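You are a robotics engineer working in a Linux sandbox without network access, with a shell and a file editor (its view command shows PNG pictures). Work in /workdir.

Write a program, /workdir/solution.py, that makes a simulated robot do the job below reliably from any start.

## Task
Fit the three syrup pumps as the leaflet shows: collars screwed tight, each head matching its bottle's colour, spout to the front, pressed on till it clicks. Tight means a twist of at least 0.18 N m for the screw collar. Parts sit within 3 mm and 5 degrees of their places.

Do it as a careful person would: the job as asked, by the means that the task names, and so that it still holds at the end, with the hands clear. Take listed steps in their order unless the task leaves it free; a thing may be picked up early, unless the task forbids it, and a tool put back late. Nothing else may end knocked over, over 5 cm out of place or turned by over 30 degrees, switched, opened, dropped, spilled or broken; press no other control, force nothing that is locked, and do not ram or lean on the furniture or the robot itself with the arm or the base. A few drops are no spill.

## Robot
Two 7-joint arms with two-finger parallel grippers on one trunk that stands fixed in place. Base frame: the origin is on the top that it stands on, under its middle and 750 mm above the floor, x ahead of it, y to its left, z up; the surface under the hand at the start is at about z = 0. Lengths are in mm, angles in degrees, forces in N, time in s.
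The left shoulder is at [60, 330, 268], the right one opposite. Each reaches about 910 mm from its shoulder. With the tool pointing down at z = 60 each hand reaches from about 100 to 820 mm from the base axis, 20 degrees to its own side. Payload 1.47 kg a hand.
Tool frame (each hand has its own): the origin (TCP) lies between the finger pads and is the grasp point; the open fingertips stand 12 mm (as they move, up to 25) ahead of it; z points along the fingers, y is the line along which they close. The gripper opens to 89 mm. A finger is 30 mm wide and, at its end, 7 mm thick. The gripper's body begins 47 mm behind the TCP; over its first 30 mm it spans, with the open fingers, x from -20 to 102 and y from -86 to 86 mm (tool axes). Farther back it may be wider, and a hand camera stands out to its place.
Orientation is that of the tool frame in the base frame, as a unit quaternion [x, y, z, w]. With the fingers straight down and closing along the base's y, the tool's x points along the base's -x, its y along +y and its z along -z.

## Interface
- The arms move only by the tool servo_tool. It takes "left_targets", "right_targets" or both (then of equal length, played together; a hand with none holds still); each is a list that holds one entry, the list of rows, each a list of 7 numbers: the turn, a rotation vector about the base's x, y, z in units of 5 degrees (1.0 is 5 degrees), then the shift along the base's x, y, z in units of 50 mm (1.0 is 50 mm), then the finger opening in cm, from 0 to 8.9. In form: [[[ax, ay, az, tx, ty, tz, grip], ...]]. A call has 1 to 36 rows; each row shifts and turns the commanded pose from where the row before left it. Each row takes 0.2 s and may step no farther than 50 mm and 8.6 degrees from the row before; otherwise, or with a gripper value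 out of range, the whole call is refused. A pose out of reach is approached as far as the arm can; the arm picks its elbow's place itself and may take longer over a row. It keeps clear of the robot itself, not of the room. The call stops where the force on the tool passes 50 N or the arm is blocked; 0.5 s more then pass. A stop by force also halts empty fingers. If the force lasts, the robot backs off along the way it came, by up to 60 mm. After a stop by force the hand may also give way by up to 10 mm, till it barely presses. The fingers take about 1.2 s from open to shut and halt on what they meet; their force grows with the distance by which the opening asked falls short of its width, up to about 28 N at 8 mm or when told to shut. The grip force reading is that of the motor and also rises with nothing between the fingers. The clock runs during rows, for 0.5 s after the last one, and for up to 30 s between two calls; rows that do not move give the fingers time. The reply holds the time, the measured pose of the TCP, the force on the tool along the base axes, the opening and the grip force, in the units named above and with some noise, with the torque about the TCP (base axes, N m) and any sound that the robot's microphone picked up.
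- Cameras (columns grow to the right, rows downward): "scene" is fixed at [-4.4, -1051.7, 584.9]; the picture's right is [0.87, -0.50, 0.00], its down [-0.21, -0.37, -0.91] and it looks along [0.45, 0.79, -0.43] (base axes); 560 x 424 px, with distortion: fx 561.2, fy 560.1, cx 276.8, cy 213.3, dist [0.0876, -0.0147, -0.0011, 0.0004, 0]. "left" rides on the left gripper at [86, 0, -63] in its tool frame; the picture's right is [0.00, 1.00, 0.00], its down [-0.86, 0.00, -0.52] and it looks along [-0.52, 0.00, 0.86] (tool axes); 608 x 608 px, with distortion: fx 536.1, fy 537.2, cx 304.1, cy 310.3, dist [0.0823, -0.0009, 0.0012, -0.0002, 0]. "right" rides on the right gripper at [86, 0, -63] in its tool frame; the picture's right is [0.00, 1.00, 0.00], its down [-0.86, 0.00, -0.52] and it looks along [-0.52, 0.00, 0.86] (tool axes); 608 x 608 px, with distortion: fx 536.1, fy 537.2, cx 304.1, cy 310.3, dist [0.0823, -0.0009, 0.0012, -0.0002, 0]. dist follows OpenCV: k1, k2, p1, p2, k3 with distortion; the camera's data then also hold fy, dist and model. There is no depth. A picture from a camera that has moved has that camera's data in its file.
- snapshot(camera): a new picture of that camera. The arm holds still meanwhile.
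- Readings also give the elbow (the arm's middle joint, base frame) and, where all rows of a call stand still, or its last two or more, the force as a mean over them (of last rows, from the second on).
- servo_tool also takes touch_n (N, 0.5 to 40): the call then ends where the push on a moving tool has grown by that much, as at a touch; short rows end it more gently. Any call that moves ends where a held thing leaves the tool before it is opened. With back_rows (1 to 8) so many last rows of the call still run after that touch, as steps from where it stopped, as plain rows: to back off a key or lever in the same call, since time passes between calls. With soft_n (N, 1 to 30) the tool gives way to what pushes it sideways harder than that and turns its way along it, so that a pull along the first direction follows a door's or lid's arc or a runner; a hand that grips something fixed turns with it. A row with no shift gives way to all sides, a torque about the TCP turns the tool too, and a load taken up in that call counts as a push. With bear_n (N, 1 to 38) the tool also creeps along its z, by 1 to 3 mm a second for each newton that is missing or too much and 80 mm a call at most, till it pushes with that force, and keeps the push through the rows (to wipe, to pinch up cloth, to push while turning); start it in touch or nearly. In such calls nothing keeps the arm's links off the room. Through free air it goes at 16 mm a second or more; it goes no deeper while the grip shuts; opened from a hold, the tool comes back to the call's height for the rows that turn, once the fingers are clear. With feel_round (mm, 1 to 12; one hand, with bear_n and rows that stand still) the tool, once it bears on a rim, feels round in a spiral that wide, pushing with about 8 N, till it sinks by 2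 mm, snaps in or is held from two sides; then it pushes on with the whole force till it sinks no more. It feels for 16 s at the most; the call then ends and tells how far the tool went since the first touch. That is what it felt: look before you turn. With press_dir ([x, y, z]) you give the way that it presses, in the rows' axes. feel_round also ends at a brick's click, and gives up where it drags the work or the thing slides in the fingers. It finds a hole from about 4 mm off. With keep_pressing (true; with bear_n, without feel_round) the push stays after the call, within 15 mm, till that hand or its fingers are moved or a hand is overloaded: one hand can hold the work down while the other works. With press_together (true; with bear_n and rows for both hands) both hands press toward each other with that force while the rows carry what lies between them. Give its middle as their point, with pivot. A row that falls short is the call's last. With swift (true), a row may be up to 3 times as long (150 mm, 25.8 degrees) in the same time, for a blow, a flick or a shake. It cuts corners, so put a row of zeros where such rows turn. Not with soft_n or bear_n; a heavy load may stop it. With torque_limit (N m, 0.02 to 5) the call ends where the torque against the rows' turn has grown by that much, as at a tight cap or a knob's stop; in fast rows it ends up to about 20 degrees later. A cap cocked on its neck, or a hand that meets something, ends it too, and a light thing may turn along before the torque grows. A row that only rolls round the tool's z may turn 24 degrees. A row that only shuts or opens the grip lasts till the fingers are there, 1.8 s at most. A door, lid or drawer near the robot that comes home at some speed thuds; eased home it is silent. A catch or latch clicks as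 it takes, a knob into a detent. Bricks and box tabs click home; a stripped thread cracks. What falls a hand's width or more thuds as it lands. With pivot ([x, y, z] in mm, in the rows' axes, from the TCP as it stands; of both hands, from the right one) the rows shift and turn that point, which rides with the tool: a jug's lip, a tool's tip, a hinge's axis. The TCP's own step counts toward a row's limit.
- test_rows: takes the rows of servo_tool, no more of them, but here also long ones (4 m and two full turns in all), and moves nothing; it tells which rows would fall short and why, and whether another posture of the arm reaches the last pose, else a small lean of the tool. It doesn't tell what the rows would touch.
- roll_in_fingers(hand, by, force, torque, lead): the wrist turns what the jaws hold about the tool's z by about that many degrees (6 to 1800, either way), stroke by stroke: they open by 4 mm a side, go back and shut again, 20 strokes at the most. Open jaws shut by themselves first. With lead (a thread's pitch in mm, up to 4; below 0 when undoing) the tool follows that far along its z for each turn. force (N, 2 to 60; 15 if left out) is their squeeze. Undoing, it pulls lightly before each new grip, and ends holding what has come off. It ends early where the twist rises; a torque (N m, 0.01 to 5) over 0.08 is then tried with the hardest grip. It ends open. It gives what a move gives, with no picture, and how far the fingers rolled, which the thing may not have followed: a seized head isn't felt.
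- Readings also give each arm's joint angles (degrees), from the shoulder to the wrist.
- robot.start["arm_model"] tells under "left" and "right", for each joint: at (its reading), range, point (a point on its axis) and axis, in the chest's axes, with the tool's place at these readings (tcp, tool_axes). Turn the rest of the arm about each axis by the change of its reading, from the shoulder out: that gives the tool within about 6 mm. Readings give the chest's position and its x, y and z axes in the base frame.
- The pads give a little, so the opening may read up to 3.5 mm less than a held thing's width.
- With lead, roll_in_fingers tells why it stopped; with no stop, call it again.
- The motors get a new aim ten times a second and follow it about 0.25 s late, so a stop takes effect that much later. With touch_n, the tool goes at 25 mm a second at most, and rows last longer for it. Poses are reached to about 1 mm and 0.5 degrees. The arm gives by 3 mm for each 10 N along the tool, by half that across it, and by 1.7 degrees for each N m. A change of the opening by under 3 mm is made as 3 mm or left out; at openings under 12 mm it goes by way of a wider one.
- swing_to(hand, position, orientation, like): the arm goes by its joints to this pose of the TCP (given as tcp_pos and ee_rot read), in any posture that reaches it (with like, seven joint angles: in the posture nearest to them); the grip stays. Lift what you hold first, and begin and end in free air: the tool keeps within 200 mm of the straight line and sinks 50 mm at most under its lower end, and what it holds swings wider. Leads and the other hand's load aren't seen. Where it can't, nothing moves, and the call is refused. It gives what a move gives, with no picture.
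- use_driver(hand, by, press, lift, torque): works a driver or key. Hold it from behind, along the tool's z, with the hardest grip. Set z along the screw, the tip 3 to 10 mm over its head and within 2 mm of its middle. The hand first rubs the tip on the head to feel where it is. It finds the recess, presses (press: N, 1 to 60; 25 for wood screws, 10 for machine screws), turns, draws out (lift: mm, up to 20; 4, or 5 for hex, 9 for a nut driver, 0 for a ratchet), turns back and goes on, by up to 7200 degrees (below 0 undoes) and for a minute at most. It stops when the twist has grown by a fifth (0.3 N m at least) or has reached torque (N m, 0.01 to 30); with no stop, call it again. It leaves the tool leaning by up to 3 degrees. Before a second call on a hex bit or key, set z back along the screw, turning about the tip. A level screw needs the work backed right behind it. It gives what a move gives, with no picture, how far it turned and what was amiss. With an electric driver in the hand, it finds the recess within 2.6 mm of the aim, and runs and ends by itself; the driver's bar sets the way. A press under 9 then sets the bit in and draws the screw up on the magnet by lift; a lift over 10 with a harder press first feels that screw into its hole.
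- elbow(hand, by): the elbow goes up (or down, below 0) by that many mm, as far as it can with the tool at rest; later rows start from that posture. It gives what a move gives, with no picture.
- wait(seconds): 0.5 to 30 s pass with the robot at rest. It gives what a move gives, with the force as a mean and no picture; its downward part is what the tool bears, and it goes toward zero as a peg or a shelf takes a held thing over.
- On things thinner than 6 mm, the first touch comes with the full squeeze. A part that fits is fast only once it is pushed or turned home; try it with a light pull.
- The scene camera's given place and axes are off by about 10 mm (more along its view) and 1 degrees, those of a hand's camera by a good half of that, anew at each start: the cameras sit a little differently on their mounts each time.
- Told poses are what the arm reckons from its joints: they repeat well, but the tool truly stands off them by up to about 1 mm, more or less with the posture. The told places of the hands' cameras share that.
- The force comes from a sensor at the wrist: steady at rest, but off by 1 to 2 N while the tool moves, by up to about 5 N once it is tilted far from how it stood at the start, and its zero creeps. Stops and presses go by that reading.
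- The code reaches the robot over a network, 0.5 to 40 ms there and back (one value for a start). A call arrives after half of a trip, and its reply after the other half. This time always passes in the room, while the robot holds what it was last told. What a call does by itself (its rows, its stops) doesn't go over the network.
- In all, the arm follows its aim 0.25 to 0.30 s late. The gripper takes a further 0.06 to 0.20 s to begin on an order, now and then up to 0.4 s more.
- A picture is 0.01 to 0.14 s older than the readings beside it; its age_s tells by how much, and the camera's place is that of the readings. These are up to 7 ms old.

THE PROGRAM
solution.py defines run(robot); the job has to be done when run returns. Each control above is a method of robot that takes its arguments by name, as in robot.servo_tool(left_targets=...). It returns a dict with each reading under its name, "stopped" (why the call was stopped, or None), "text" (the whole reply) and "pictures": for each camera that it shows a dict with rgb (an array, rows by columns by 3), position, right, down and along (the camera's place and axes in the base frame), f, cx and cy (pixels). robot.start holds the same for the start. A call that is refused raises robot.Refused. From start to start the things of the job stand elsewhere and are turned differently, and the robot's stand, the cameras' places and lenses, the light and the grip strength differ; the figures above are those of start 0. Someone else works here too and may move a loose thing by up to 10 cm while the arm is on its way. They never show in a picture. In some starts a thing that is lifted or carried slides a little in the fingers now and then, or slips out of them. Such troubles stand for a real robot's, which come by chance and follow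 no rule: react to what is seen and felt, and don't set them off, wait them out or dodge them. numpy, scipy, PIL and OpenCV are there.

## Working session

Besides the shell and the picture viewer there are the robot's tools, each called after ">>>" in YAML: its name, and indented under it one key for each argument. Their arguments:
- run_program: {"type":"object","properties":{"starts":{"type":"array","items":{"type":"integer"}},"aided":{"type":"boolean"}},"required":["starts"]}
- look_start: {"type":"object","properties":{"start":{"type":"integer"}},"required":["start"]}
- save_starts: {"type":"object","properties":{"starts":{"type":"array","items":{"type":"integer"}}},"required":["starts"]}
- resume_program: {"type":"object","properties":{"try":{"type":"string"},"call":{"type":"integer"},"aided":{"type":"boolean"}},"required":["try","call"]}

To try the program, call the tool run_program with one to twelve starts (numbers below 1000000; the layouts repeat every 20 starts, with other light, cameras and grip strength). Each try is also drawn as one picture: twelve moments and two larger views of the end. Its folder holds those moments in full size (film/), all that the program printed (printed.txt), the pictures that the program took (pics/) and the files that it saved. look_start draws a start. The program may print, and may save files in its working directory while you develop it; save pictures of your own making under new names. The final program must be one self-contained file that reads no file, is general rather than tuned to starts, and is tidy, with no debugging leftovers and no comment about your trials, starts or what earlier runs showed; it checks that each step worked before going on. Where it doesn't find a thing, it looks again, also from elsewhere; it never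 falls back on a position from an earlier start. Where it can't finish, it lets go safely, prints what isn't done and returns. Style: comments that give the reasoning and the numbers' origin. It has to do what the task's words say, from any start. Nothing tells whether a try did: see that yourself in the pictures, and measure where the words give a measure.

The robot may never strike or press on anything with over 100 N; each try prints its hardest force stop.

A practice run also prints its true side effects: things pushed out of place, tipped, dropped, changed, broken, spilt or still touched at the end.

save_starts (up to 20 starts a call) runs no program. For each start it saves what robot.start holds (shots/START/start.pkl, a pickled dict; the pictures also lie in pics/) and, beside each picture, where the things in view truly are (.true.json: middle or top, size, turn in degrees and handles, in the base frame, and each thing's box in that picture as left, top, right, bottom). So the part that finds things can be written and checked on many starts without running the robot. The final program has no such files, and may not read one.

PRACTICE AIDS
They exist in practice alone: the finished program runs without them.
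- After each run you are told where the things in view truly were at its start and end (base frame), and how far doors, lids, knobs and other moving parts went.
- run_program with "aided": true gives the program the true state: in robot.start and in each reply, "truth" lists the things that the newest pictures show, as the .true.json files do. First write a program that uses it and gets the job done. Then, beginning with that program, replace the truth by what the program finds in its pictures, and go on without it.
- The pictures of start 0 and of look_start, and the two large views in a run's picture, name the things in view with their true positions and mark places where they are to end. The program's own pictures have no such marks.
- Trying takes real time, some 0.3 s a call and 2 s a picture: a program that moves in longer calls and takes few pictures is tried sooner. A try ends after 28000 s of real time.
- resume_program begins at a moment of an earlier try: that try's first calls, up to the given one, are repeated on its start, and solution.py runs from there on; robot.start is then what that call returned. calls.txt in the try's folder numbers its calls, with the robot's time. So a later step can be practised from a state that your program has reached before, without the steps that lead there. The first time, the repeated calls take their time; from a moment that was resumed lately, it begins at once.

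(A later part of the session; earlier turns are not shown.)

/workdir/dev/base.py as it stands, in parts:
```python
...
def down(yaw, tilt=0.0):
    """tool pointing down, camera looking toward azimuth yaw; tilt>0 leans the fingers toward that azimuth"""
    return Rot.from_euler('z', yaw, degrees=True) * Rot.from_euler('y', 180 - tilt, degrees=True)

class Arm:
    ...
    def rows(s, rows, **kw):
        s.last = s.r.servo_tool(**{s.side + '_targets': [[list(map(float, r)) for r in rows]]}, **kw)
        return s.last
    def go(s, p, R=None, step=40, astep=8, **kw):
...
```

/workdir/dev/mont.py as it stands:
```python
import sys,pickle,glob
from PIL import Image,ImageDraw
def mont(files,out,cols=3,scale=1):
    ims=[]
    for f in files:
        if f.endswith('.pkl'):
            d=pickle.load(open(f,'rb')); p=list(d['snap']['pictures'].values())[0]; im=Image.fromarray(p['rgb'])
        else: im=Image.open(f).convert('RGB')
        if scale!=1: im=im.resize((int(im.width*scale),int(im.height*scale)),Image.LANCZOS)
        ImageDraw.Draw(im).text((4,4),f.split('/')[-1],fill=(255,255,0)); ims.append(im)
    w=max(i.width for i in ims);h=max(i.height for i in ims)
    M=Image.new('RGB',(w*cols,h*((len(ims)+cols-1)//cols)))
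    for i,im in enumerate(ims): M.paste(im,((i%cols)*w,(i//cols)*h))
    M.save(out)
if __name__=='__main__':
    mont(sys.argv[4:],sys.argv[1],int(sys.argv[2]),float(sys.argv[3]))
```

>>> run_program:
  starts: [0]

```text
start 0: the program ran to its end; ended at 209 s after 85 calls; force stops 0; side effects: none; picture: runs/005_start0/film.png
truly, at the start (base frame, mm): syrup rack middle [373.0, -121.0, 76.0], turned -100.0 degrees; syrup pump middle [271.0, 80.0, 92.0], turned -90.0 degrees; syrup pump middle [341.0, 80.0, 92.0], turned -90.0 degrees; syrup pump middle [411.0, 81.0, 92.0], turned -90.0 degrees; screw collar middle [246.0, -70.0, 18.0], turned -90.0 degrees; pump head middle [333.0, -392.0, 21.0], turned -50.0 degrees; screw collar middle [247.0, -150.0, 18.0], turned -90.0 degrees; pump head middle [233.0, -364.0, 21.0], turned -125.0 degrees; screw collar middle [261.0, -277.0, 18.0], turned 38.0 degrees; pump head middle [423.0, -390.0, 21.0], turned -30.0 degrees; pump holder middle [341.0, 81.0, 36.0], turned -90.0 degrees; leaflet middle [585.0, -470.0, 133.0], turned -90.0 degrees; short blue board middle [322.0, -150.0, 4.0], turned -90.0 degrees
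truly, at the end (base frame, mm): syrup rack middle [373.0, -121.0, 76.0], turned -100.0 degrees; syrup pump middle [271.0, 80.0, 92.0], turned -90.0 degrees; syrup pump middle [341.0, 80.0, 92.0], turned -90.0 degrees; syrup pump middle [411.0, 81.0, 92.0], turned -90.0 degrees; screw collar middle [246.0, -70.0, 18.0], turned -90.0 degrees; pump head middle [333.0, -392.0, 21.0], turned -50.0 degrees; screw collar middle [247.0, -150.0, 18.0], turned -90.0 degrees; pump head middle [233.0, -364.0, 21.0], turned -125.0 degrees; screw collar middle [261.0, -277.0, 18.0], turned 38.0 degrees; pump head middle [423.0, -390.0, 21.0], turned -30.0 degrees; short blue board middle [322.0, -150.0, 4.0], turned -90.0 degrees; pump holder middle [341.0, 81.0, 36.0], turned -90.0 degrees; leaflet middle [585.0, -470.0, 133.0], turned -90.0 degrees
_moment: [-0.01, -0.09, -0.01]
left_gripper_width: 88.8
left_grip_force: 0.1
left_joint angles: [112.4, -42.3, -41.0, 111.7, -26.9, 101.5, -106.2]
left_elbow: [155.8, 472.1, 510.9]
right_tcp_pos: [236.0, -272.3, 206.8]
right_ee_rot: [0.001, 1.0, 0.003, -0.002]
right_contact_force: [0.3, 0.1, 0.0]
right_moment: [-0.02, 0.04, 0.0]
right_gripper_width: 0.0
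right_grip_force: 21.6
right_joint angles: [-11.4, -69.4, 21.9, 164.2, 20.9, 84.3, 174.6]
right_elbow: [-187.9, -260.0, 416.9]
right joints allow a turn about the tool's z of: [0.0, -360.0]
chest position: [0.0, 0.0, 267.9]
chest axes: [[1.0, 0.0, 0.0], [0.0, 1.0, 0.0], [0.0, 0.0, 1.0]]
zero 68.0 [ 236.  -272.3  206.8] [ 0.34  0.23 -0.11] [0.2, 0.1, 0.0] 0.0 22.5 None
up10 68.8 [ 235.6 -272.3  217.3] [ 0.34  0.23 -0.11] [0.2, 0.1, 0.3] 0.0 22.4 None
grip 70.8 [ 234.3 -269.9  211.4] [-0.11  0.   -0.  ] [0.4, 0.0, 0.1] 16.0 0.0 None
touch 16 94.5 [ 233.4 -269.4  209.6] [0. 0. 0.] [0.0, -0.3, -0.2] 16.0 0.1 None
zero 95.5 [ 233.4 -269.4  209.6] [0. 0. 0.] [0.4, 0.1, 0.0] 16.0 0.1 None
up10 96.3 [ 233.3 -269.3  218.9] [-0.11  0.   -0.  ] [0.2, -0.1, -0.1] 16.0 0.0 None
grip 98.2 [ 232.2 -267.4  213.7] [-0.11  0.   -0.  ] [0.4, 0.0, 0.1] 28.0 0.0 None
touch 28 122.2 [ 232.3 -267.5  211.7] [-0.11  0.   -0.  ] [0.4, 0.2, -0.1] 28.0 0.1 None
zero 123.1 [ 232.3 -267.5  211.7] [-0.11  0.   -0.  ] [0.1, -0.2, 0.1] 28.0 0.0 None
up10 123.9 [ 231.9 -267.5  221.7] [-0.11 -0.11 -0.  ] [0.3, 0.1, -0.4] 28.0 0.1 None
grip 125.9 [ 230.6 -264.7  216.3] [-0.11  0.   -0.  ] [0.0, 0.1, 0.1] 38.8 0.0 None
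touch 39 150.0 [ 229.8 -264.5  213.8] [-0.11  0.   -0.  ] [0.2, 0.1, -0.1] 38.8 0.0 None
zero 151.0 [ 229.8 -264.5  213.8] [-0.11  0.   -0.  ] [0.4, 0.0, -0.2] 38.8 0.1 None
up10 151.8 [ 230.  -264.7  223.7] [ 0.   -0.11  0.  ] [0.3, 0.1, -0.1] 38.8 0.2 None
grip 153.8 [ 228.7 -262.3  217. ] [-0.11 -0.11 -0.  ] [0.2, 0.0, 0.0] 54.8 0.1 None
touch 55 177.9 [ 228.7 -262.3  217. ] [-0.11 -0.11 -0.  ] [0.3, -0.1, 0.0] 54.8 0.0 None
zero 178.9 [ 228.7 -262.3  217. ] [-0.11 -0.11 -0.  ] [0.3, 0.1, 0.2] 54.8 0.0 None
up10 179.7 [ 228.7 -262.6  226.8] [-0.11 -0.11 -0.  ] [0.1, 0.2, -0.1] 54.8 0.0 None
grip 181.7 [ 228.6 -261.1  223.6] [-0.11 -0.11 -0.  ] [0.8, -0.1, 0.1] 70.0 0.1 None
touch 70 206.8 [ 228.  -259.5  217.3] [-0.11 -0.11 -0.  ] [0.4, 0.0, 0.0] 70.0 0.1 None
zero 207.8 [ 228.  -259.5  217.3] [-0.11 -0.11 -0.  ] [0.4, 0.0, 0.2] 70.0 0.1 None
up10 208.5 [ 227.5 -260.   227.4] [-0.11 -0.11 -0.  ] [0.4, 0.3, 0.1] 70.0 0.0 None
```

```bash
cd /workdir; head -50 runs/005_start0/printed.txt | cut -c1-400; python3 dev/mont.py dev/m.png 4 0.8 runs/005_start0/snap_{g_side,g_89,g_50,g_25,g_0,own_50,own_25,own_0}.pkl
```

```text
go 2.6 [ 225.4 -228.4  231.6] [-0.11 -0.11 -0.  ] [0.3, 0.1, 0.0] 88.8 0.1 None
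zero 3.4 [ 225.7 -228.4  232.1] [ 0.   -0.11  0.  ] [0.4, 0.0, 0.0] 88.8 0.0 None
zero 4.2 [ 225.7 -228.4  232.1] [ 0.   -0.11  0.  ] [0.2, 0.0, 0.1] 88.8 0.1 None
zero 5.0 [ 225.7 -228.4  232.1] [ 0.   -0.11  0.  ] [0.6, -0.2, -0.1] 88.8 0.0 None
x+.2 5.8 [ 225.7 -228.4  232.1] [ 0.   -0.11  0.  ] [0.1, 0.0, 0.0] 88.8 0.1 None
x+.2 6.6 [ 225.7 -228.4  232.1] [ 0.   -0.11  0.  ] [0.4, -0.1, -0.3] 88.8 0.0 None
x+.2 7.3 [ 225.7 -228.4  232.1] [ 0.   -0.11  0.  ] [0.4, -0.2, 0.1] 88.8 0.1 None
x+.2 8.1 [ 227.  -228.   231.7] [0. 0. 0.] [0.3, -0.1, 0.1] 88.8 0.1 None
y+120 9.3 [ 226.6 -107.9  231.8] [-0.34 -0.11 -0.  ] [0.1, 0.2, 0.0] 88.8 0.0 None
y-120 10.5 [ 225.9 -208.6  231.8] [0.23 0.   0.  ] [0.1, 0.1, 0.3] 88.8 0.1 None
y+120 11.7 [ 226.1 -103.9  231.4] [-0.23  0.   -0.  ] [0.5, -0.1, 0.2] 88.8 0.0 None
y-120 12.8 [ 226.5 -205.8  231.4] [0.23 0.   0.  ] [-0.2, 0.2, -0.2] 88.8 0.1 None
y+120 14.0 [ 226.2 -104.2  231. ] [-0.23  0.   -0.  ] [-0.1, -0.4, 0.0] 88.8 0.1 None
y-120 15.2 [ 226.  -205.7  231.1] [0.23 0.   0.  ] [-0.2, 0.2, -0.1] 88.8 0.0 None
wait 16.8 [ 226.2 -205.3  231.3] [ 0.   -0.11  0.  ] [-0.1, 0.1, -0.1] 88.8 0.0 None
go 18.5 [ 300.2 -320.6  200.5] [0.23 0.11 0.  ] [0.0, -0.1, 0.4] 88.8 0.1 None
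go 19.3 [ 279.6 -339.6  199.5] [ 0.11 -0.11  0.  ] [0.2, -0.1, -0.1] 88.8 0.1 None
L 21.0 [299.6  49.6 329.8] [-0.11 -0.11 -0.  ] [-0.3, -0.1, -0.1] 88.8 0.1 None
L 24.4 [299.4 -20.7 329.2] [-39.07 -38.81 -83.76] [-0.5, 0.4, -0.2] 88.8 0.1 None
L 25.3 [280.5 -49.4 301.1] [-45.66 -45.93 -81.3 ] [-0.7, 0.6, 0.0] 88.8 0.0 None
go 26.7 [ 280.3 -341.2  330.7] [-0.11 -0.11 -0.11] [0.4, 0.2, -0.1] 88.8 0.0 None
go 29.4 [ 280.2 -339.6  329.9] [ -0.24   0.12 -67.41] [0.5, 0.1, 0.1] 88.8 0.1 None
grip 30.8 [ 280.2 -339.6  329.9] [ -0.24   0.24 -67.32] [0.3, -0.1, 0.1] 50.0 0.1 None
grip 32.1 [ 280.2 -339.6  329.8] [ -0.24   0.24 -67.32] [0.4, 0.1, -0.1] 24.8 0.0 None
grip 33.6 [ 280.2 -339.6  329.8] [ -0.24   0.12 -67.41] [0.3, 0.1, 0.1] 0.0 22.2 None
grip 42.6 [ 237.2 -274.6  213.3] [ 0.34  0.34 -0.11] [0.3, -0.3, -0.2] 0.0 22.5 None
touch 0 67.0 [ 236.  -272.3  206.8] [ 0.34  0.23 -0.11] [0.3, 0.1, 0.0] 0.0 21.6 None
clock: 67.0
left_tcp_pos: [299.8, 99.6, 400.4]
left_ee_rot: [0.001, 1.0, 0.001, 0.001]
left_contact_force: [-0.6, 0.0, -0.1]
left_moment: [-0.01, -0.09, -0.01]
left_gripper_width: 88.8
left_grip_force: 0.1
left_joint angles: [112.4, -42.3, -41.0, 111.7, -26.9, 101.5, -106.2]
left_elbow: [155.8, 472.1, 510.9]
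right_tcp_pos: [236.0, -272.3, 206.8]
right_ee_rot: [0.001, 1.0, 0.003, -0.002]
right_contact_force: [0.3, 0.1, 0.0]
right_moment: [-0.02, 0.04, 0.0]
right_gripper_width: 0.0
right_grip_force: 21.6
right_joint angles: [-11.4, -69.4, 21.9, 164.2, 20.9, 84.3, 174.6]
right_elbow: [-187.9, -260.0, 416.9]
right joints allow a turn about the tool's z of: [0.0, -360.0]
chest position: [0.0, 0.0, 267.9]
chest axes: [[1.0, 0.0, 0.0], [0.0, 1.0, 0.0], [0.0, 0.0, 1.0]]
zero 68.0 [ 236.  -272.3  206.8] [ 0.34  0.23 -0.11] [0.2, 0.1, 0.0] 0.0 22.5 None
up10 68.8 [ 235.6 -272.3  217.3] [ 0.34  0.23 -0.11] [0.2, 0.1, 0.3] 0.0 22.4 None
grip 70.8 [ 234.3 -269.9  211.4] [-0.11  0.   -0.  ] [0.4, 0.0, 0.1] 16.0 0.0 None
```

View /workdir/runs/005_start0/film.png

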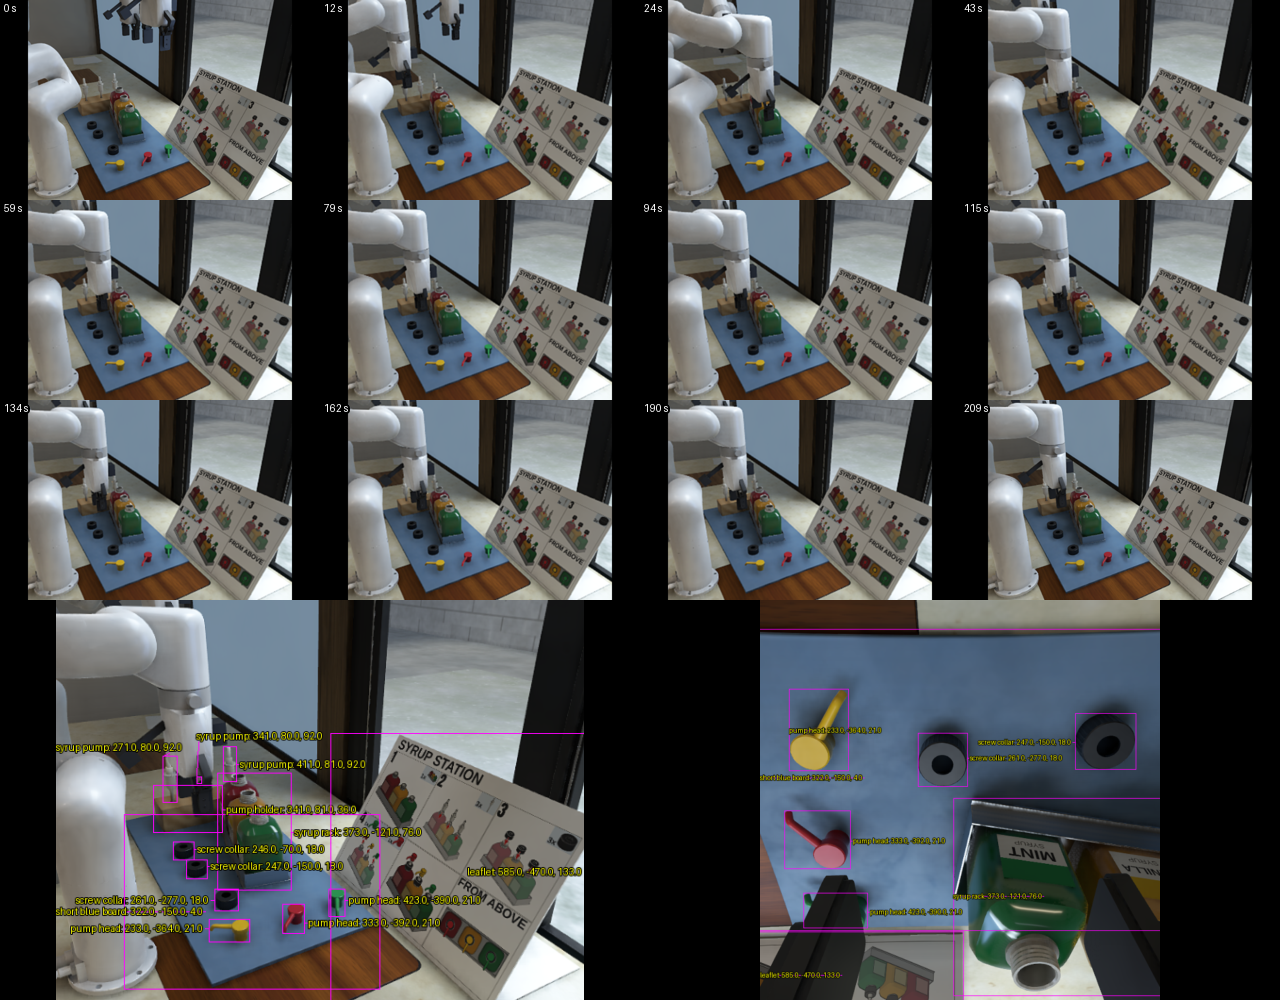

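View /workdir/dev/m.png

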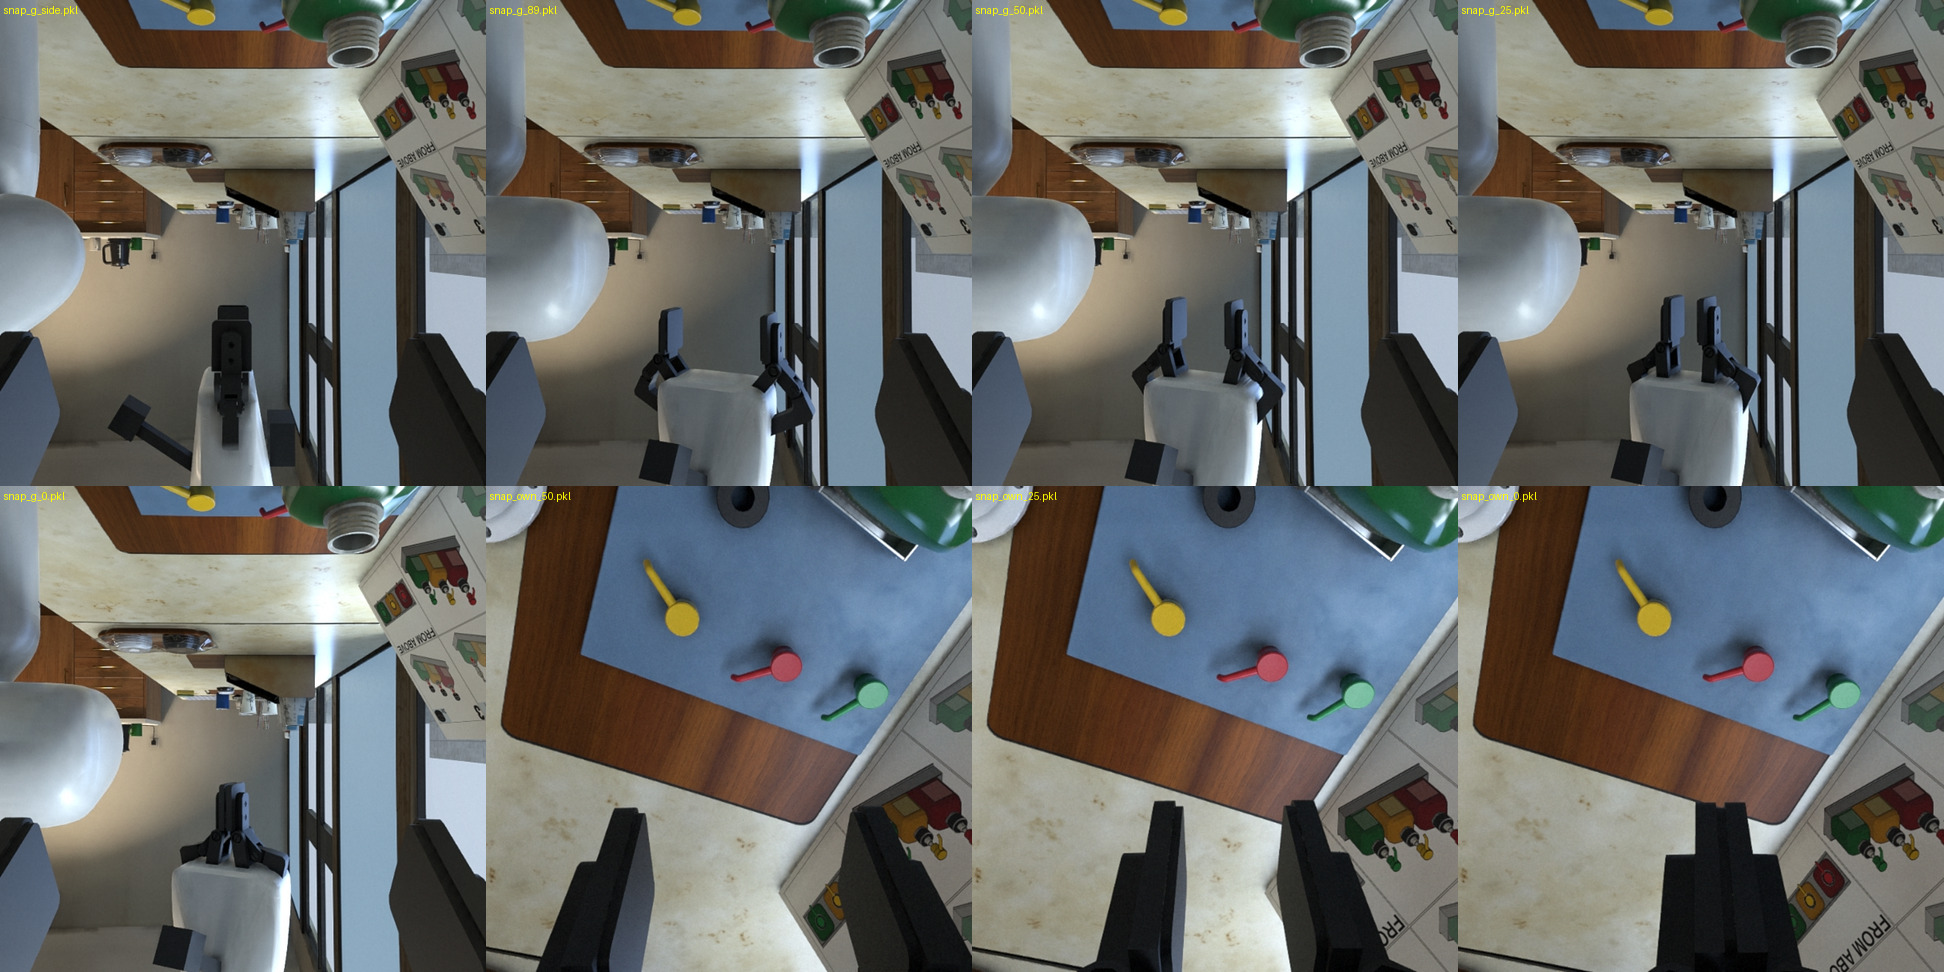

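```bash
cd /workdir; cat >> dev/base.py <<'EOF'

class Kin:
    def __init__(s, robot_start, side):
        m = robot_start['arm_model'][side]
        s.at = np.array(m['at']); s.pt = np.array(m['point']) + robot_start['chest position']; s.ax = np.array(m['axis'])
        s.ax /= np.linalg.norm(s.ax, axis=1)[:, None]
        s.tcp = np.array(m['tcp']) + robot_start['chest position']; s.R0 = Rot.from_matrix(np.array(m['tool_axes']).T)
        s.rng = np.array(m['range'])
    def fk(s, q):
        R, t = np.eye(3), np.zeros(3); P = []; A = []
        for i in range(7):
            p = R @ s.pt[i] + t; a = R @ s.ax[i]; P.append(p); A.append(a)
            Ri = Rot.from_rotvec(a * np.radians(q[i] - s.at[i])).as_matrix()
            R = Ri @ R; t = Ri @ (t - p) + p
        return R @ s.tcp + t, Rot.from_matrix(R) * s.R0, np.array(P), np.array(A)
    def ik(s, p, R, q0, qn=None):
        q = np.array(q0, float); qn = q.copy() if qn is None else np.array(qn, float)
        for it in range(100):
            t, Rq, P, A = s.fk(q)
            e = np.r_[(p - t) / 300, (R * Rq.inv()).as_rotvec()]
            J = np.vstack([np.cross(A, t - P).T / 300, A.T])
            Jp = J.T @ np.linalg.inv(J @ J.T + 1e-4 * np.eye(6))
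            w = np.array([0, 0, 1, 0, 0.3, 0, 0])
            dq = np.degrees(Jp @ e) + (np.eye(7) - Jp @ J) @ (w * (qn - q)) * 0.5
            q += dq * min(1, 20 / max(1e-9, np.abs(dq).max()))
            if np.abs(dq).max() < 0.02: break
        return q, np.linalg.norm(e)
EOF
python3 - <<'EOF'
import sys; sys.path.insert(0,'/workdir/dev')
from base import *
np.set_printoptions(precision=1,suppress=True)
d=pickle.load(open('/workdir/shots/0/start.pkl','rb'))
for side in ('left','right'):
    K=Kin(d,side)
    t,R,P,A=K.fk(np.zeros(7)); print(side,t,R.as_matrix().round(2),P,A.round(2),sep='\n')
    for p in ([400,-100,300],[210,-330,35],[230,-200,35],[410,224,220],[400,-200,160]):
        for yaw in (180,90):
            print(p,yaw,K.ik(np.array(p),down(yaw),[0,-20,0,90,0,90,0]))
EOF
```

```text
left
[ -40.9  330.1 1150.2]
[[-1.  0.  0.]
 [-0. -1. -0.]
 [ 0. -0.  1.]]
[[  60.   330.   267.9]
 [  60.   330.   267.9]
 [  60.   330.   560.9]
 [ 112.5  330.   561. ]
 [  35.1  330.   903.4]
 [  35.1  330.   903.4]
 [ -41.   330.  1000.4]]
[[ 0.  0. -1.]
 [-0.  1.  0.]
 [ 0.  0. -1.]
 [-0.  1. -0.]
 [-0.  0. -1.]
 [-0.  1. -0.]
 [-0.  0. -1.]]
[400, -100, 300] 180 (array([51.6, 13.9,  0. , 87.8, -0. , 78.4, 51.7]), np.float64(3.690280425793663e-08))
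[400, -100, 300] 90 (array([ 51.6,  13.8,   0. ,  87.8,  -0. ,  78.4, -38.3]), np.float64(4.261318300386968e-08))
[210, -330, 35] 180 (array([77.2, 54.4,  0.1, 67.3, -0. , 58.3, 77.2]), np.float64(1.2724027233679552e-07))
[210, -330, 35] 90 (array([ 77.2,  54.4,   0.1,  67.4,  -0. ,  58.3, -12.8]), np.float64(1.6029217055859438e-07))
[230, -200, 35] 180 (array([ 72.2,  31.5,   0.1, 107.6,  -0.1,  40.8,  72.3]), np.float64(1.296179862681628e-07))
[230, -200, 35] 90 (array([ 72.2,  31.5,   0.1, 107.6,  -0. ,  40.8, -17.7]), np.float64(1.0582622516163001e-07))
[410, 224, 220] 180 (array([ 16.8, -19.5,   0.1, 137.9,   0. ,  61.6,  16.8]), np.float64(7.244953084031118e-08))
[410, 224, 220] 90 (array([ 16.9, -19.5,  -0.1, 137.9,  -0. ,  61.6, -73.1]), np.float64(7.776820933348998e-08))
[400, -200, 160] 180 (array([57.3, 34.7,  0.1, 79.9, -0. , 65.4, 57.3]), np.float64(1.2864838311886298e-07))
[400, -200, 160] 90 (array([ 57.3,  34.7,   0. ,  79.9,  -0. ,  65.4, -32.7]), np.float64(7.215054282359166e-08))
right
[ -41.  -330.  1150.1]
[[-1.  0. -0.]
 [-0. -1. -0.]
 [-0. -0.  1.]]
[[  60.  -330.   267.9]
 [  60.  -330.   267.9]
 [  60.  -330.   560.9]
 [ 112.5 -330.   561. ]
 [  35.  -330.   903.4]
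 [  35.  -330.   903.4]
 [ -41.  -330.  1000.3]]
[[ 0.  0.  1.]
 [-0.  1.  0.]
 [-0.  0.  1.]
 [-0.  1. -0.]
 [-0. -0.  1.]
 [-0.  1.  0.]
 [-0. -0.  1.]]
[400, -100, 300] 180 (array([ 34. , -13.3,   0.1, 119. ,   0. ,  74.2,  34.1]), np.float64(4.705177063780488e-08))
[400, -100, 300] 90 (array([ 34. , -13.3,   0.1, 119. ,   0. ,  74.2, 124.1]), np.float64(4.5306864516330406e-08))
[210, -330, 35] 180 (array([ -0. , -61. ,  -0. , 193.5,   0. ,  47.5,  -0. ]), np.float64(2.5774002214529563e-06))
[210, -330, 35] 90 (array([ -0. , -61. ,   0. , 193.5,   0. ,  47.5,  90. ]), np.float64(7.23268698617741e-08))
[230, -200, 35] 180 (array([ 37.4, -26.6,   0.1, 180.1,   0.1,  26.6,  37.4]), np.float64(1.3213752161722055e-07))
[230, -200, 35] 90 (array([ 37.4, -26.6,   0.1, 180.1,   0.1,  26.6, 127.4]), np.float64(1.2289375596474189e-07))
[410, 224, 220] 180 (array([57.7, 39.9,  0. , 61.6, -0. , 78.5, 57.7]), np.float64(1.2824842218312725e-07))
[410, 224, 220] 90 (array([ 57.7,  39.9,   0. ,  61.6,  -0. ,  78.5, 147.7]), np.float64(1.278369868335859e-07))
[400, -200, 160] 180 (array([ 20.9, -15.1,   0.1, 144.6,   0. ,  50.5,  20.9]), np.float64(6.37668578127768e-08))
[400, -200, 160] 90 (array([ 20.9, -15.1,   0.1, 144.6,   0. ,  50.5, 110.9]), np.float64(7.363830748465737e-08))
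```

```bash
cd /workdir; cat dev/base.py > solution.py; cat >> solution.py <<'EOF'
import time
def run(robot):
    np.set_printoptions(precision=1,suppress=True)
    L, A = Arm(robot, 'left'), Arm(robot, 'right')
    K = Kin(robot.start, 'right')
    L.go([300, 300, 400]); A.last = L.last
    def test(a, poses):
        p, R = a.p, a.R; rows = []
        for p1, R1 in poses:
            rows.append([*map(float, np.degrees((R1 * R.inv()).as_rotvec()) / 5), *map(float, (np.array(p1) - p) / 50), 5.0]); p, R = np.array(p1), R1
        t = time.time(); r = robot.test_rows(**{a.side + '_targets': [rows]}); return r, time.time() - t
    q, e = K.ik(np.array([330, -200, 330]), down(180), [0,-20,0,90,0,90,0]); print(q)
    t=time.time()
    A.last = robot.swing_to(hand='right', position=[330, -200, 330], orientation=list(map(float, down(180).as_quat())), like=list(map(float, q))); print(time.time()-t, A.last['text'])
    for tgt in ([208, -415], [200, -311], [225, -222], [218, -178]):
        for yaw in (180, 120, 240, 60, 300):
            r, dt = test(A, [([330, -200, 330], down(yaw)), ([*tgt, 200], down(yaw)), ([*tgt, 35], down(yaw))])
            print(tgt, yaw, round(dt, 1), r['text'] if yaw!=180 else r)
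    for tgt in ([208, -415], [200, -311]):
        for yaw in (180, 120, 240):
            try:
                A.last = robot.swing_to(hand='right', position=[*tgt, 100], orientation=list(map(float, down(yaw).as_quat())))
                print(tgt, yaw, A.p, A.last['right_joint angles'], A.last['stopped'], A.last['clock'])
                r, dt = test(A, [([*tgt, 35], down(yaw))]); print(r['text'])
                A.go([*tgt, 300]); print(A.p, A.last['right_joint angles'])
            except robot.Refused as e: print('refused', e)
EOF
```

```text
(no output)
```

>>> run_program:
  starts: [0]

```text
start 0: the program ran to its end; ended at 27 s after 38 calls; force stops 0; side effects: none; picture: runs/006_start0/film.png
truly, at the start (base frame, mm): syrup rack middle [373.0, -121.0, 76.0], turned -100.0 degrees; syrup pump middle [271.0, 80.0, 92.0], turned -90.0 degrees; syrup pump middle [341.0, 80.0, 92.0], turned -90.0 degrees; syrup pump middle [411.0, 81.0, 92.0], turned -90.0 degrees; screw collar middle [246.0, -70.0, 18.0], turned -90.0 degrees; pump head middle [333.0, -392.0, 21.0], turned -50.0 degrees; screw collar middle [247.0, -150.0, 18.0], turned -90.0 degrees; pump head middle [233.0, -364.0, 21.0], turned -125.0 degrees; screw collar middle [261.0, -277.0, 18.0], turned 38.0 degrees; pump head middle [423.0, -390.0, 21.0], turned -30.0 degrees; pump holder middle [341.0, 81.0, 36.0], turned -90.0 degrees; leaflet middle [585.0, -470.0, 133.0], turned -90.0 degrees; short blue board middle [322.0, -150.0, 4.0], turned -90.0 degrees
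truly, at the end (base frame, mm): syrup rack middle [373.0, -121.0, 76.0], turned -100.0 degrees; syrup pump middle [411.0, 81.0, 92.0], turned -90.0 degrees; pump head middle [333.0, -392.0, 21.0], turned -50.0 degrees; screw collar middle [247.0, -150.0, 18.0], turned -90.0 degrees; pump head middle [233.0, -364.0, 21.0], turned -125.0 degrees; screw collar middle [261.0, -277.0, 18.0], turned 38.0 degrees; pump head middle [423.0, -390.0, 21.0], turned -30.0 degrees; short blue board middle [322.0, -150.0, 4.0], turned -90.0 degrees; pump holder middle [341.0, 81.0, 36.0], turned -90.0 degrees
40 0.3 right hand would fall short: row 3 (row 3: joint 2, 4 at its end (1 is at the shoulder); short by 63.0 mm and 0.0 degrees; another posture of the arm reaches the last pose)
[200, -311] 60 0.4 right hand would fall short: row 3 (row 3: joint 4, 7 at its end (1 is at the shoulder); short by 66.0 mm and 0.0 degrees; another posture of the arm reaches the last pose)
[200, -311] 300 0.4 right hand would fall short: row 2, 3 (row 2: the arm would meet the robot's body; short by 11.0 mm and 0.0 degrees; no clear posture reaches the last pose from here; it does with the tool turned by [-8.0, 13.0, 0.0] degrees about the base axes)
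[225, -222] 180 0.2 {'stopped': None, 'text': 'every row is in reach', 'every row is in reach': '', 'pictures': {}}
[225, -222] 120 0.3 every row is in reach
[225, -222] 240 0.1 every row is in reach
[225, -222] 60 0.4 every row is in reach
[225, -222] 300 0.1 every row is in reach
[218, -178] 180 0.1 {'stopped': None, 'text': 'every row is in reach', 'every row is in reach': '', 'pictures': {}}
[218, -178] 120 0.1 every row is in reach
[218, -178] 240 0.1 every row is in reach
[218, -178] 60 0.4 every row is in reach
[218, -178] 300 0.1 every row is in reach
[208, -415] 180 [ 207.8 -415.1  100.1] [15.5, -91.6, -56.7, 178.0, -56.9, 92.9, 13.9] None 9.0
every row is in reach
[ 207.6 -414.6  300.7] [32.7, -78.8, -25.4, 146.8, -26.7, 108.9, 18.3]
[208, -415] 120 [ 208.  -414.9  100. ] [11.0, -85.7, -53.1, 178.7, -53.0, 86.6, 70.1] None 12.4
every row is in reach
[ 207.9 -414.7  300.9] [26.7, -76.5, -24.1, 147.3, -24.7, 106.2, 73.5]
[208, -415] 240 [ 207.7 -414.9   99.6] [16.8, -94.4, -58.5, 177.7, -58.5, 95.4, -45.2] None 17.3
every row is in reach
[ 208.3 -414.7  300.3] [34.9, -79.9, -26.3, 146.6, -27.4, 109.7, -40.0]
[200, -311] 180 [ 200.  -311.2  100.2] [55.8, -115.5, -59.5, 180.9, -58.9, 115.1, 56.9] None 21.9
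right hand would fall short: row 1 (row 1: joint 2, 4 at its end (1 is at the shoulder); short by 63.0 mm and 0.0 degrees; another posture of the arm reaches the last pose)
[ 200.3 -310.4  300.3] [74.8, -85.2, -22.2, 148.3, -24.6, 114.3, 62.2]
refused it found no way there; nothing moved
[200, -311] 240 [ 200.2 -310.5  100. ] [55.9, -115.5, -59.3, 181.1, -58.9, 114.9, -3.1] None 25.6
right hand would fall short: row 1 (row 1: joint 2, 4 at its end (1 is at the shoulder); short by 63.0 mm and 0.0 degrees; another posture of the arm reaches the last pose)
[ 199.6 -311.5  299.9] [74.5, -85.3, -22.2, 148.3, -24.5, 114.4, 2.0]
```

```bash
cd /workdir; cat $(ls -d runs/* | tail -1)/printed.txt | cut -c1-700
```

```text
[ 25.6 -35.    0.1 131.5   0.   83.6  25.7]
1.9272375106811523 clock: 6.4
left_tcp_pos: [300.7, 299.5, 399.6]
left_ee_rot: [0.0, 1.0, 0.0, 0.001]
left_contact_force: [-0.3, -0.3, -0.2]
left_moment: [0.05, -0.04, 0.01]
left_gripper_width: 88.8
left_grip_force: 0.1
left_joint angles: [22.3, -43.5, -8.2, 124.1, -5.7, 99.0, -164.6]
left_elbow: [-88.9, 399.0, 516.0]
right_tcp_pos: [330.2, -200.3, 330.2]
right_ee_rot: [1.0, 0.0, 0.001, 0.0]
right_contact_force: [-0.1, 0.0, 0.1]
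right_moment: [0.0, 0.0, 0.0]
right_gripper_width: 88.8
right_grip_force: 0.0
right_joint angles: [24.3, -35.1, 1.0, 131.4, 0.5, 83.6, 25.0]
right_elbow: [-55.0, -381.0, 537.9]
chest position: [0.0, 0.0, 267.9]
chest axes: [[1.0, 0.0, 0.0], [0.0, 1.0, 0.0], [0.0, 0.0, 1.0]]
[208, -415] 180 0.2 {'stopped': None, 'text': 'every row is in reach', 'every row is in reach': '', 'pictures': {}}
[208, -415] 120 0.1 every row is in reach
[208, -415] 240 0.4 every row is in reach
[208, -415] 60 0.5 every row is in reach
[208, -415] 300 0.5 right hand would fall short: row 3 (row 3: joint 2, 4 at its end (1 is at the shoulder); short by 14.0 mm and 0.0 degrees; another posture of the arm reaches the last pose)
[200, -311] 180 0.2 {'stopped': None, 'text': 'right hand would fall short: row 3 (row 3: joint 2, 4 at its end (1 is at the shoulder); short by 63.0 mm and 0.0 degrees; another posture of the arm reaches the last pose)', 'right hand would fall short': 'row 3 (row 3: joint 2, 4 at its end (1 is at the shoulder); short by 63.0 mm and 0.0 degrees; another posture of the arm reaches the last pose)', 'pictures': {}}
[200, -311] 120 0.3 right hand would fall short: row 3 (row 3: the arm would meet the robot's body; short by 116.0 mm and 0.0 degrees; no clear posture reaches the last pose from here; it does with the tool turned by [-7.0, 13.0, 0.0] degrees about the base axes)
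[200, -311] 240 0.3 right hand would fall short: row 3 (row 3: joint 2, 4 at its end (1 is at the shoulder); short by 63.0 mm and 0.0 degrees; another posture of the arm reaches the last pose)
[200, -311] 60 0.4 right hand would fall short: row 3 (row 3: joint 4, 7 at its end (1 is at the shoulder); short by 66.0 mm and 0.0 degrees; another posture of the arm reaches the last pose)
[200, -311] 300 0.4 right hand would fall short: row 2, 3 (row 2: the arm would meet the robot's body; short by 11.0 mm and 0.0 degrees; no clear posture reaches the last pose from here; it does with the tool turned by [-8.0, 13.0, 0.0] degrees about the base axes)
[225, -222] 180 0.2 {'stopped': None, 'text': 'every row is in reach', 'every row is in reach': '', 'pictures': {}}
[225, -222] 120 0.3 every row is in reach
[225, -222] 240 0.1 every row is in reach
[225, -222] 60 0.4 every row is in reach
[225, -222] 300 0.1 every row is in reach
[218, -178] 180 0.1 {'stopped': None, 'text': 'every row is in reach', 'every row is in reach': '', 'pictures': {}}
[218, -178] 120 0.1 every row is in reach
[218, -178] 240 0.1 every row is in reach
[218, -178] 60 0.4 every row is in reach
[218, -178] 300 0.1 every row is in reach
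[208, -415] 180 [ 207.8 -415.1  100.1] [15.5, -91.6, -56.7, 178.0, -56.9, 92.9, 13.9] None 9.0
every row is in reach
[ 207.6 -414.6  300.7] [32.7, -78.8, -25.4, 146.8, -26.7, 108.9, 18.3]
[208, -415] 120 [ 208.  -414.9  100. ] [11.0, -85.7, -53.1, 178.7, -53.0, 86.6, 70.1] None 12.4
every row is in reach
[ 207.9 -414.7  300.9] [26.7, -76.5, -24.1, 147.3, -24.7, 106.2, 73.5]
[208, -415] 240 [ 207.7 -414.9   99.6] [16.8, -94.4, -58.5, 177.7, -58.5, 95.4, -45.2] None 17.3
every row is in reach
[ 208.3 -414.7  300.3] [34.9, -79.9, -26.3, 146.6, -27.4, 109.7, -40.0]
[200, -311] 180 [ 200.  -311.2  100.2] [55.8, -115.5, -59.5, 180.9, -58.9, 115.1, 56.9] None 21.9
right hand would fall short: row 1 (row 1: joint 2, 4 at its end (1 is at the shoulder); short by 63.0 mm and 0.0 degrees; another posture of the arm reaches the last pose)
[ 200.3 -310.4  300.3] [74.8, -85.2, -22.2, 148.3, -24.6, 114.3, 62.2]
refused it found no way there; nothing moved
[200, -311] 240 [ 200.2 -310.5  100. ] [55.9, -115.5, -59.3, 181.1, -58.9, 114.9, -3.1] None 25.6
right hand would fall short: row 1 (row 1: joint 2, 4 at its end (1 is at the shoulder); short by 63.0 mm and 0.0 degrees; another posture of the arm reaches the last pose)
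[ 199.6 -311.5  299.9] [74.5, -85.3, -22.2, 148.3, -24.5, 114.4, 2.0]
```

```bash
cd /workdir; ls; python3 - <<'EOF'
import sys; sys.path.insert(0,'/workdir/dev')
from base import *
np.set_printoptions(precision=0,suppress=True,linewidth=200)
d=pickle.load(open('/workdir/shots/0/start.pkl','rb'))
K=Kin(d,'right')
rng=np.random.default_rng(0)
for p in ([200,-330,35],[200,-330,200]):
    p=np.array(p); out=[]
    for i in range(250):
        q0=rng.uniform(K.rng[:,0],K.rng[:,1]); q,e=K.ik(p,down(180),q0)
        q=(q+180)%360-180
        if q[3]<-100:q[3]+=360
        if e<1e-3 and np.all(q[:6]>K.rng[:6,0]+2) and np.all(q[:6]<K.rng[:6,1]-2):
            t,R,P,A=K.fk(q); o=P[6]-P[5]; psi=np.degrees(np.arctan2(o[1],o[0]))
            out.append((psi,q,P[3]))
    out.sort(key=lambda x:x[0])
    print(p,len(out))
    for o in out[::3]: print(round(o[0]),o[1],o[2])
EOF
```

```text
dev
pics
runs
shots
solution.py
start0
[ 200 -330   35] 57
-169 [  23.   -9.  -19.  165.  173.  -24. -169.] [  69. -344.  565.]
-164 [-148.   10.  154.  165.  169.  -24. -164.] [  70. -351.  565.]
-160 [  39.  -10.  -32.  166.  166.  -24. -160.] [  70. -358.  564.]
-150 [  52.  -13.  -42.  166.  159.  -25. -150.] [  71. -372.  562.]
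-137 [  65.  -17.  -50.  168.  150.  -27. -137.] [  73. -396.  558.]
-133 [-112.   19.  128.  168.  147.  -27. -133.] [  75. -404.  556.]
-111 [ -98.   29.  120.  172.  131.  -34. -111.] [  88. -457.  536.]
-93 [-87.  49. 111. 175. 114. -50. -93.] [ 120. -535.  476.]
-88 [-84.  56. 108. 176. 110. -58. -88.] [ 134. -559.  443.]
-86 [-82.  63. 105. 177. 106. -64. -86.] [ 145. -577.  411.]
-80 [101. -85. -83. 178.  98. -85. -80.] [ 169. -605.  302.]
101 [ -88.  -38.   65.  174. -122.  -41.  101.] [ 101. -166.  513.]
120 [ -76.  -24.   57.  170. -137.  -31.  120.] [  81. -228.  547.]
123 [ 105.   23. -124.  170. -140.  -30.  123.] [  79. -235.  549.]
130 [ 110.   20. -127.  169. -145.  -28.  130.] [  76. -251.  554.]
142 [ 119.   15. -132.  167. -153.  -26.  142.] [  72. -273.  560.]
146 [ 124.   14. -135.  167. -156.  -25.  146.] [  72. -281.  561.]
154 [ -48.  -12.   39.  166. -162.  -24.  154.] [  70. -293.  563.]
166 [ -29.   -9.   24.  165. -170.  -24.  166.] [  70. -311.  565.]
[ 200 -330  200] 144
-166 [  21.  -36.  -12.  153.  172.  -63. -165.] [ -58. -386.  536.]
-141 [  51.  -44.  -28.  154.  160.  -67. -141.] [ -26. -477.  512.]
-110 [ -96.   62.  142.  158.  146.  -80. -110.] [  66. -571.  443.]
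-102 [ -88.   68.  141.  159.  144.  -85. -101.] [ 101. -586.  414.]
-96 [ 97. -73. -40. 160. 142. -89. -96.] [ 126. -592.  393.]
-94 [-81.  74. 140. 160. 142. -90. -94.] [ 135. -593.  386.]
-92 [-79.  76. 140. 160. 142. -91. -92.] [ 143. -593.  379.]
-73 [  96.  112. -147.  163.   39.  126.  -73.] [ 60. -41. 197.]
-71 [  98.  111. -146.  164.   39.  124.  -71.] [ 46. -40. 204.]
-70 [  99.  111. -146.  164.   39.  124.  -70.] [ 43. -39. 206.]
-70 [ 100.  110. -146.  164.   39.  123.  -70.] [ 41. -39. 207.]
-69 [ 100.  110. -146.  164.   39.  123.  -69.] [ 38. -39. 209.]
-68 [ -78. -109.   34.  164.   38.  122.  -68.] [ 30. -39. 213.]
-67 [ -77. -108.   34.  164.   38.  121.  -67.] [ 21. -39. 218.]
-66 [ -76. -108.   34.  164.   38.  121.  -66.] [ 19. -39. 219.]
-65 [ -75. -107.   34.  164.   38.  120.  -65.] [ 10. -40. 224.]
-60 [ -69. -104.   33.  165.   37.  116.  -60.] [-18. -44. 241.]
-51 [ 121.   98. -148.  166.   34.  109.  -51.] [-69. -62. 272.]
-45 [-52. -94.  30. 167.  31. 105. -45.] [-104.  -83.  294.]
-36 [ 139.   89. -155.  168.   26.  100.  -36.] [-145. -121.  321.]
-15 [ 163.   81. -168.  170.   12.   91.  -15.] [-206. -236.  363.]
-11 [ 167.   81. -171.  170.    9.   91.  -11.] [-212. -261.  367.]
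-8 [ -9. -80.   6. 170.   6.  90.  -8.] [-215. -280.  369.]
1 [  1. -80.  -1. 170.  -1.  90.   1.] [-219. -336.  372.]
18 [ 20. -82. -14. 170. -14.  92.  18.] [-201. -439.  360.]
50 [ 57. -97. -31. 167. -33. 108.  50.] [ -79. -593.  278.]
57 [  66. -102.  -33.  165.  -36.  114.   57.] [ -35. -612.  251.]
62 [  72. -105.  -34.  165.  -37.  118.   62.] [  -4. -619.  233.]
64 [-106.  106.  146.  165.  -38.  119.   64.] [   6. -620.  227.]
66 [  76. -108.  -34.  164.  -38.  120.   66.] [  16. -621.  221.]
66 [  77. -108.  -34.  164.  -38.  121.   66.] [  21. -621.  218.]
67 [  77. -109.  -34.  164.  -38.  121.   67.] [  25. -621.  216.]
67 [-102.  109.  146.  164.  -38.  122.   67.] [  27. -621.  215.]
68 [  78. -109.  -34.  164.  -38.  122.   68.] [  29. -621.  214.]
68 [  79. -109.  -34.  164.  -38.  122.   68.] [  31. -621.  212.]
68 [-101.  109.  146.  164.  -38.  123.   68.] [  33. -621.  211.]
69 [  80. -110.  -34.  164.  -39.  123.   69.] [  36. -621.  210.]
70 [-100.  110.  146.  164.  -39.  124.   70.] [  41. -621.  207.]
71 [  82. -111.  -34.  163.  -39.  125.   71.] [  48. -620.  203.]
73 [  84. -112.  -33.  163.  -39.  126.   73.] [  59. -619.  197.]
89 [-103.  -78.   40.  161. -141.  -93.   89.] [155. -67. 369.]
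92 [  79.   76. -140.  160. -142.  -91.   92.] [145. -67. 378.]
92 [  80.   75. -140.  160. -142.  -91.   92.] [141. -67. 381.]
95 [  82.   74. -140.  160. -142.  -89.   95.] [131. -68. 390.]
103 [ -91.  -67.   39.  159. -144.  -84.  103.] [ 96. -76. 418.]
106 [  92.   65. -141.  158. -145.  -82.  106.] [ 83. -81. 429.]
122 [ -73.  -54.   36.  156. -151.  -74.  122.] [  25. -118.  474.]
157 [ 147.   38. -162.  153. -168.  -64.  157.] [ -50. -240.  530.]
```

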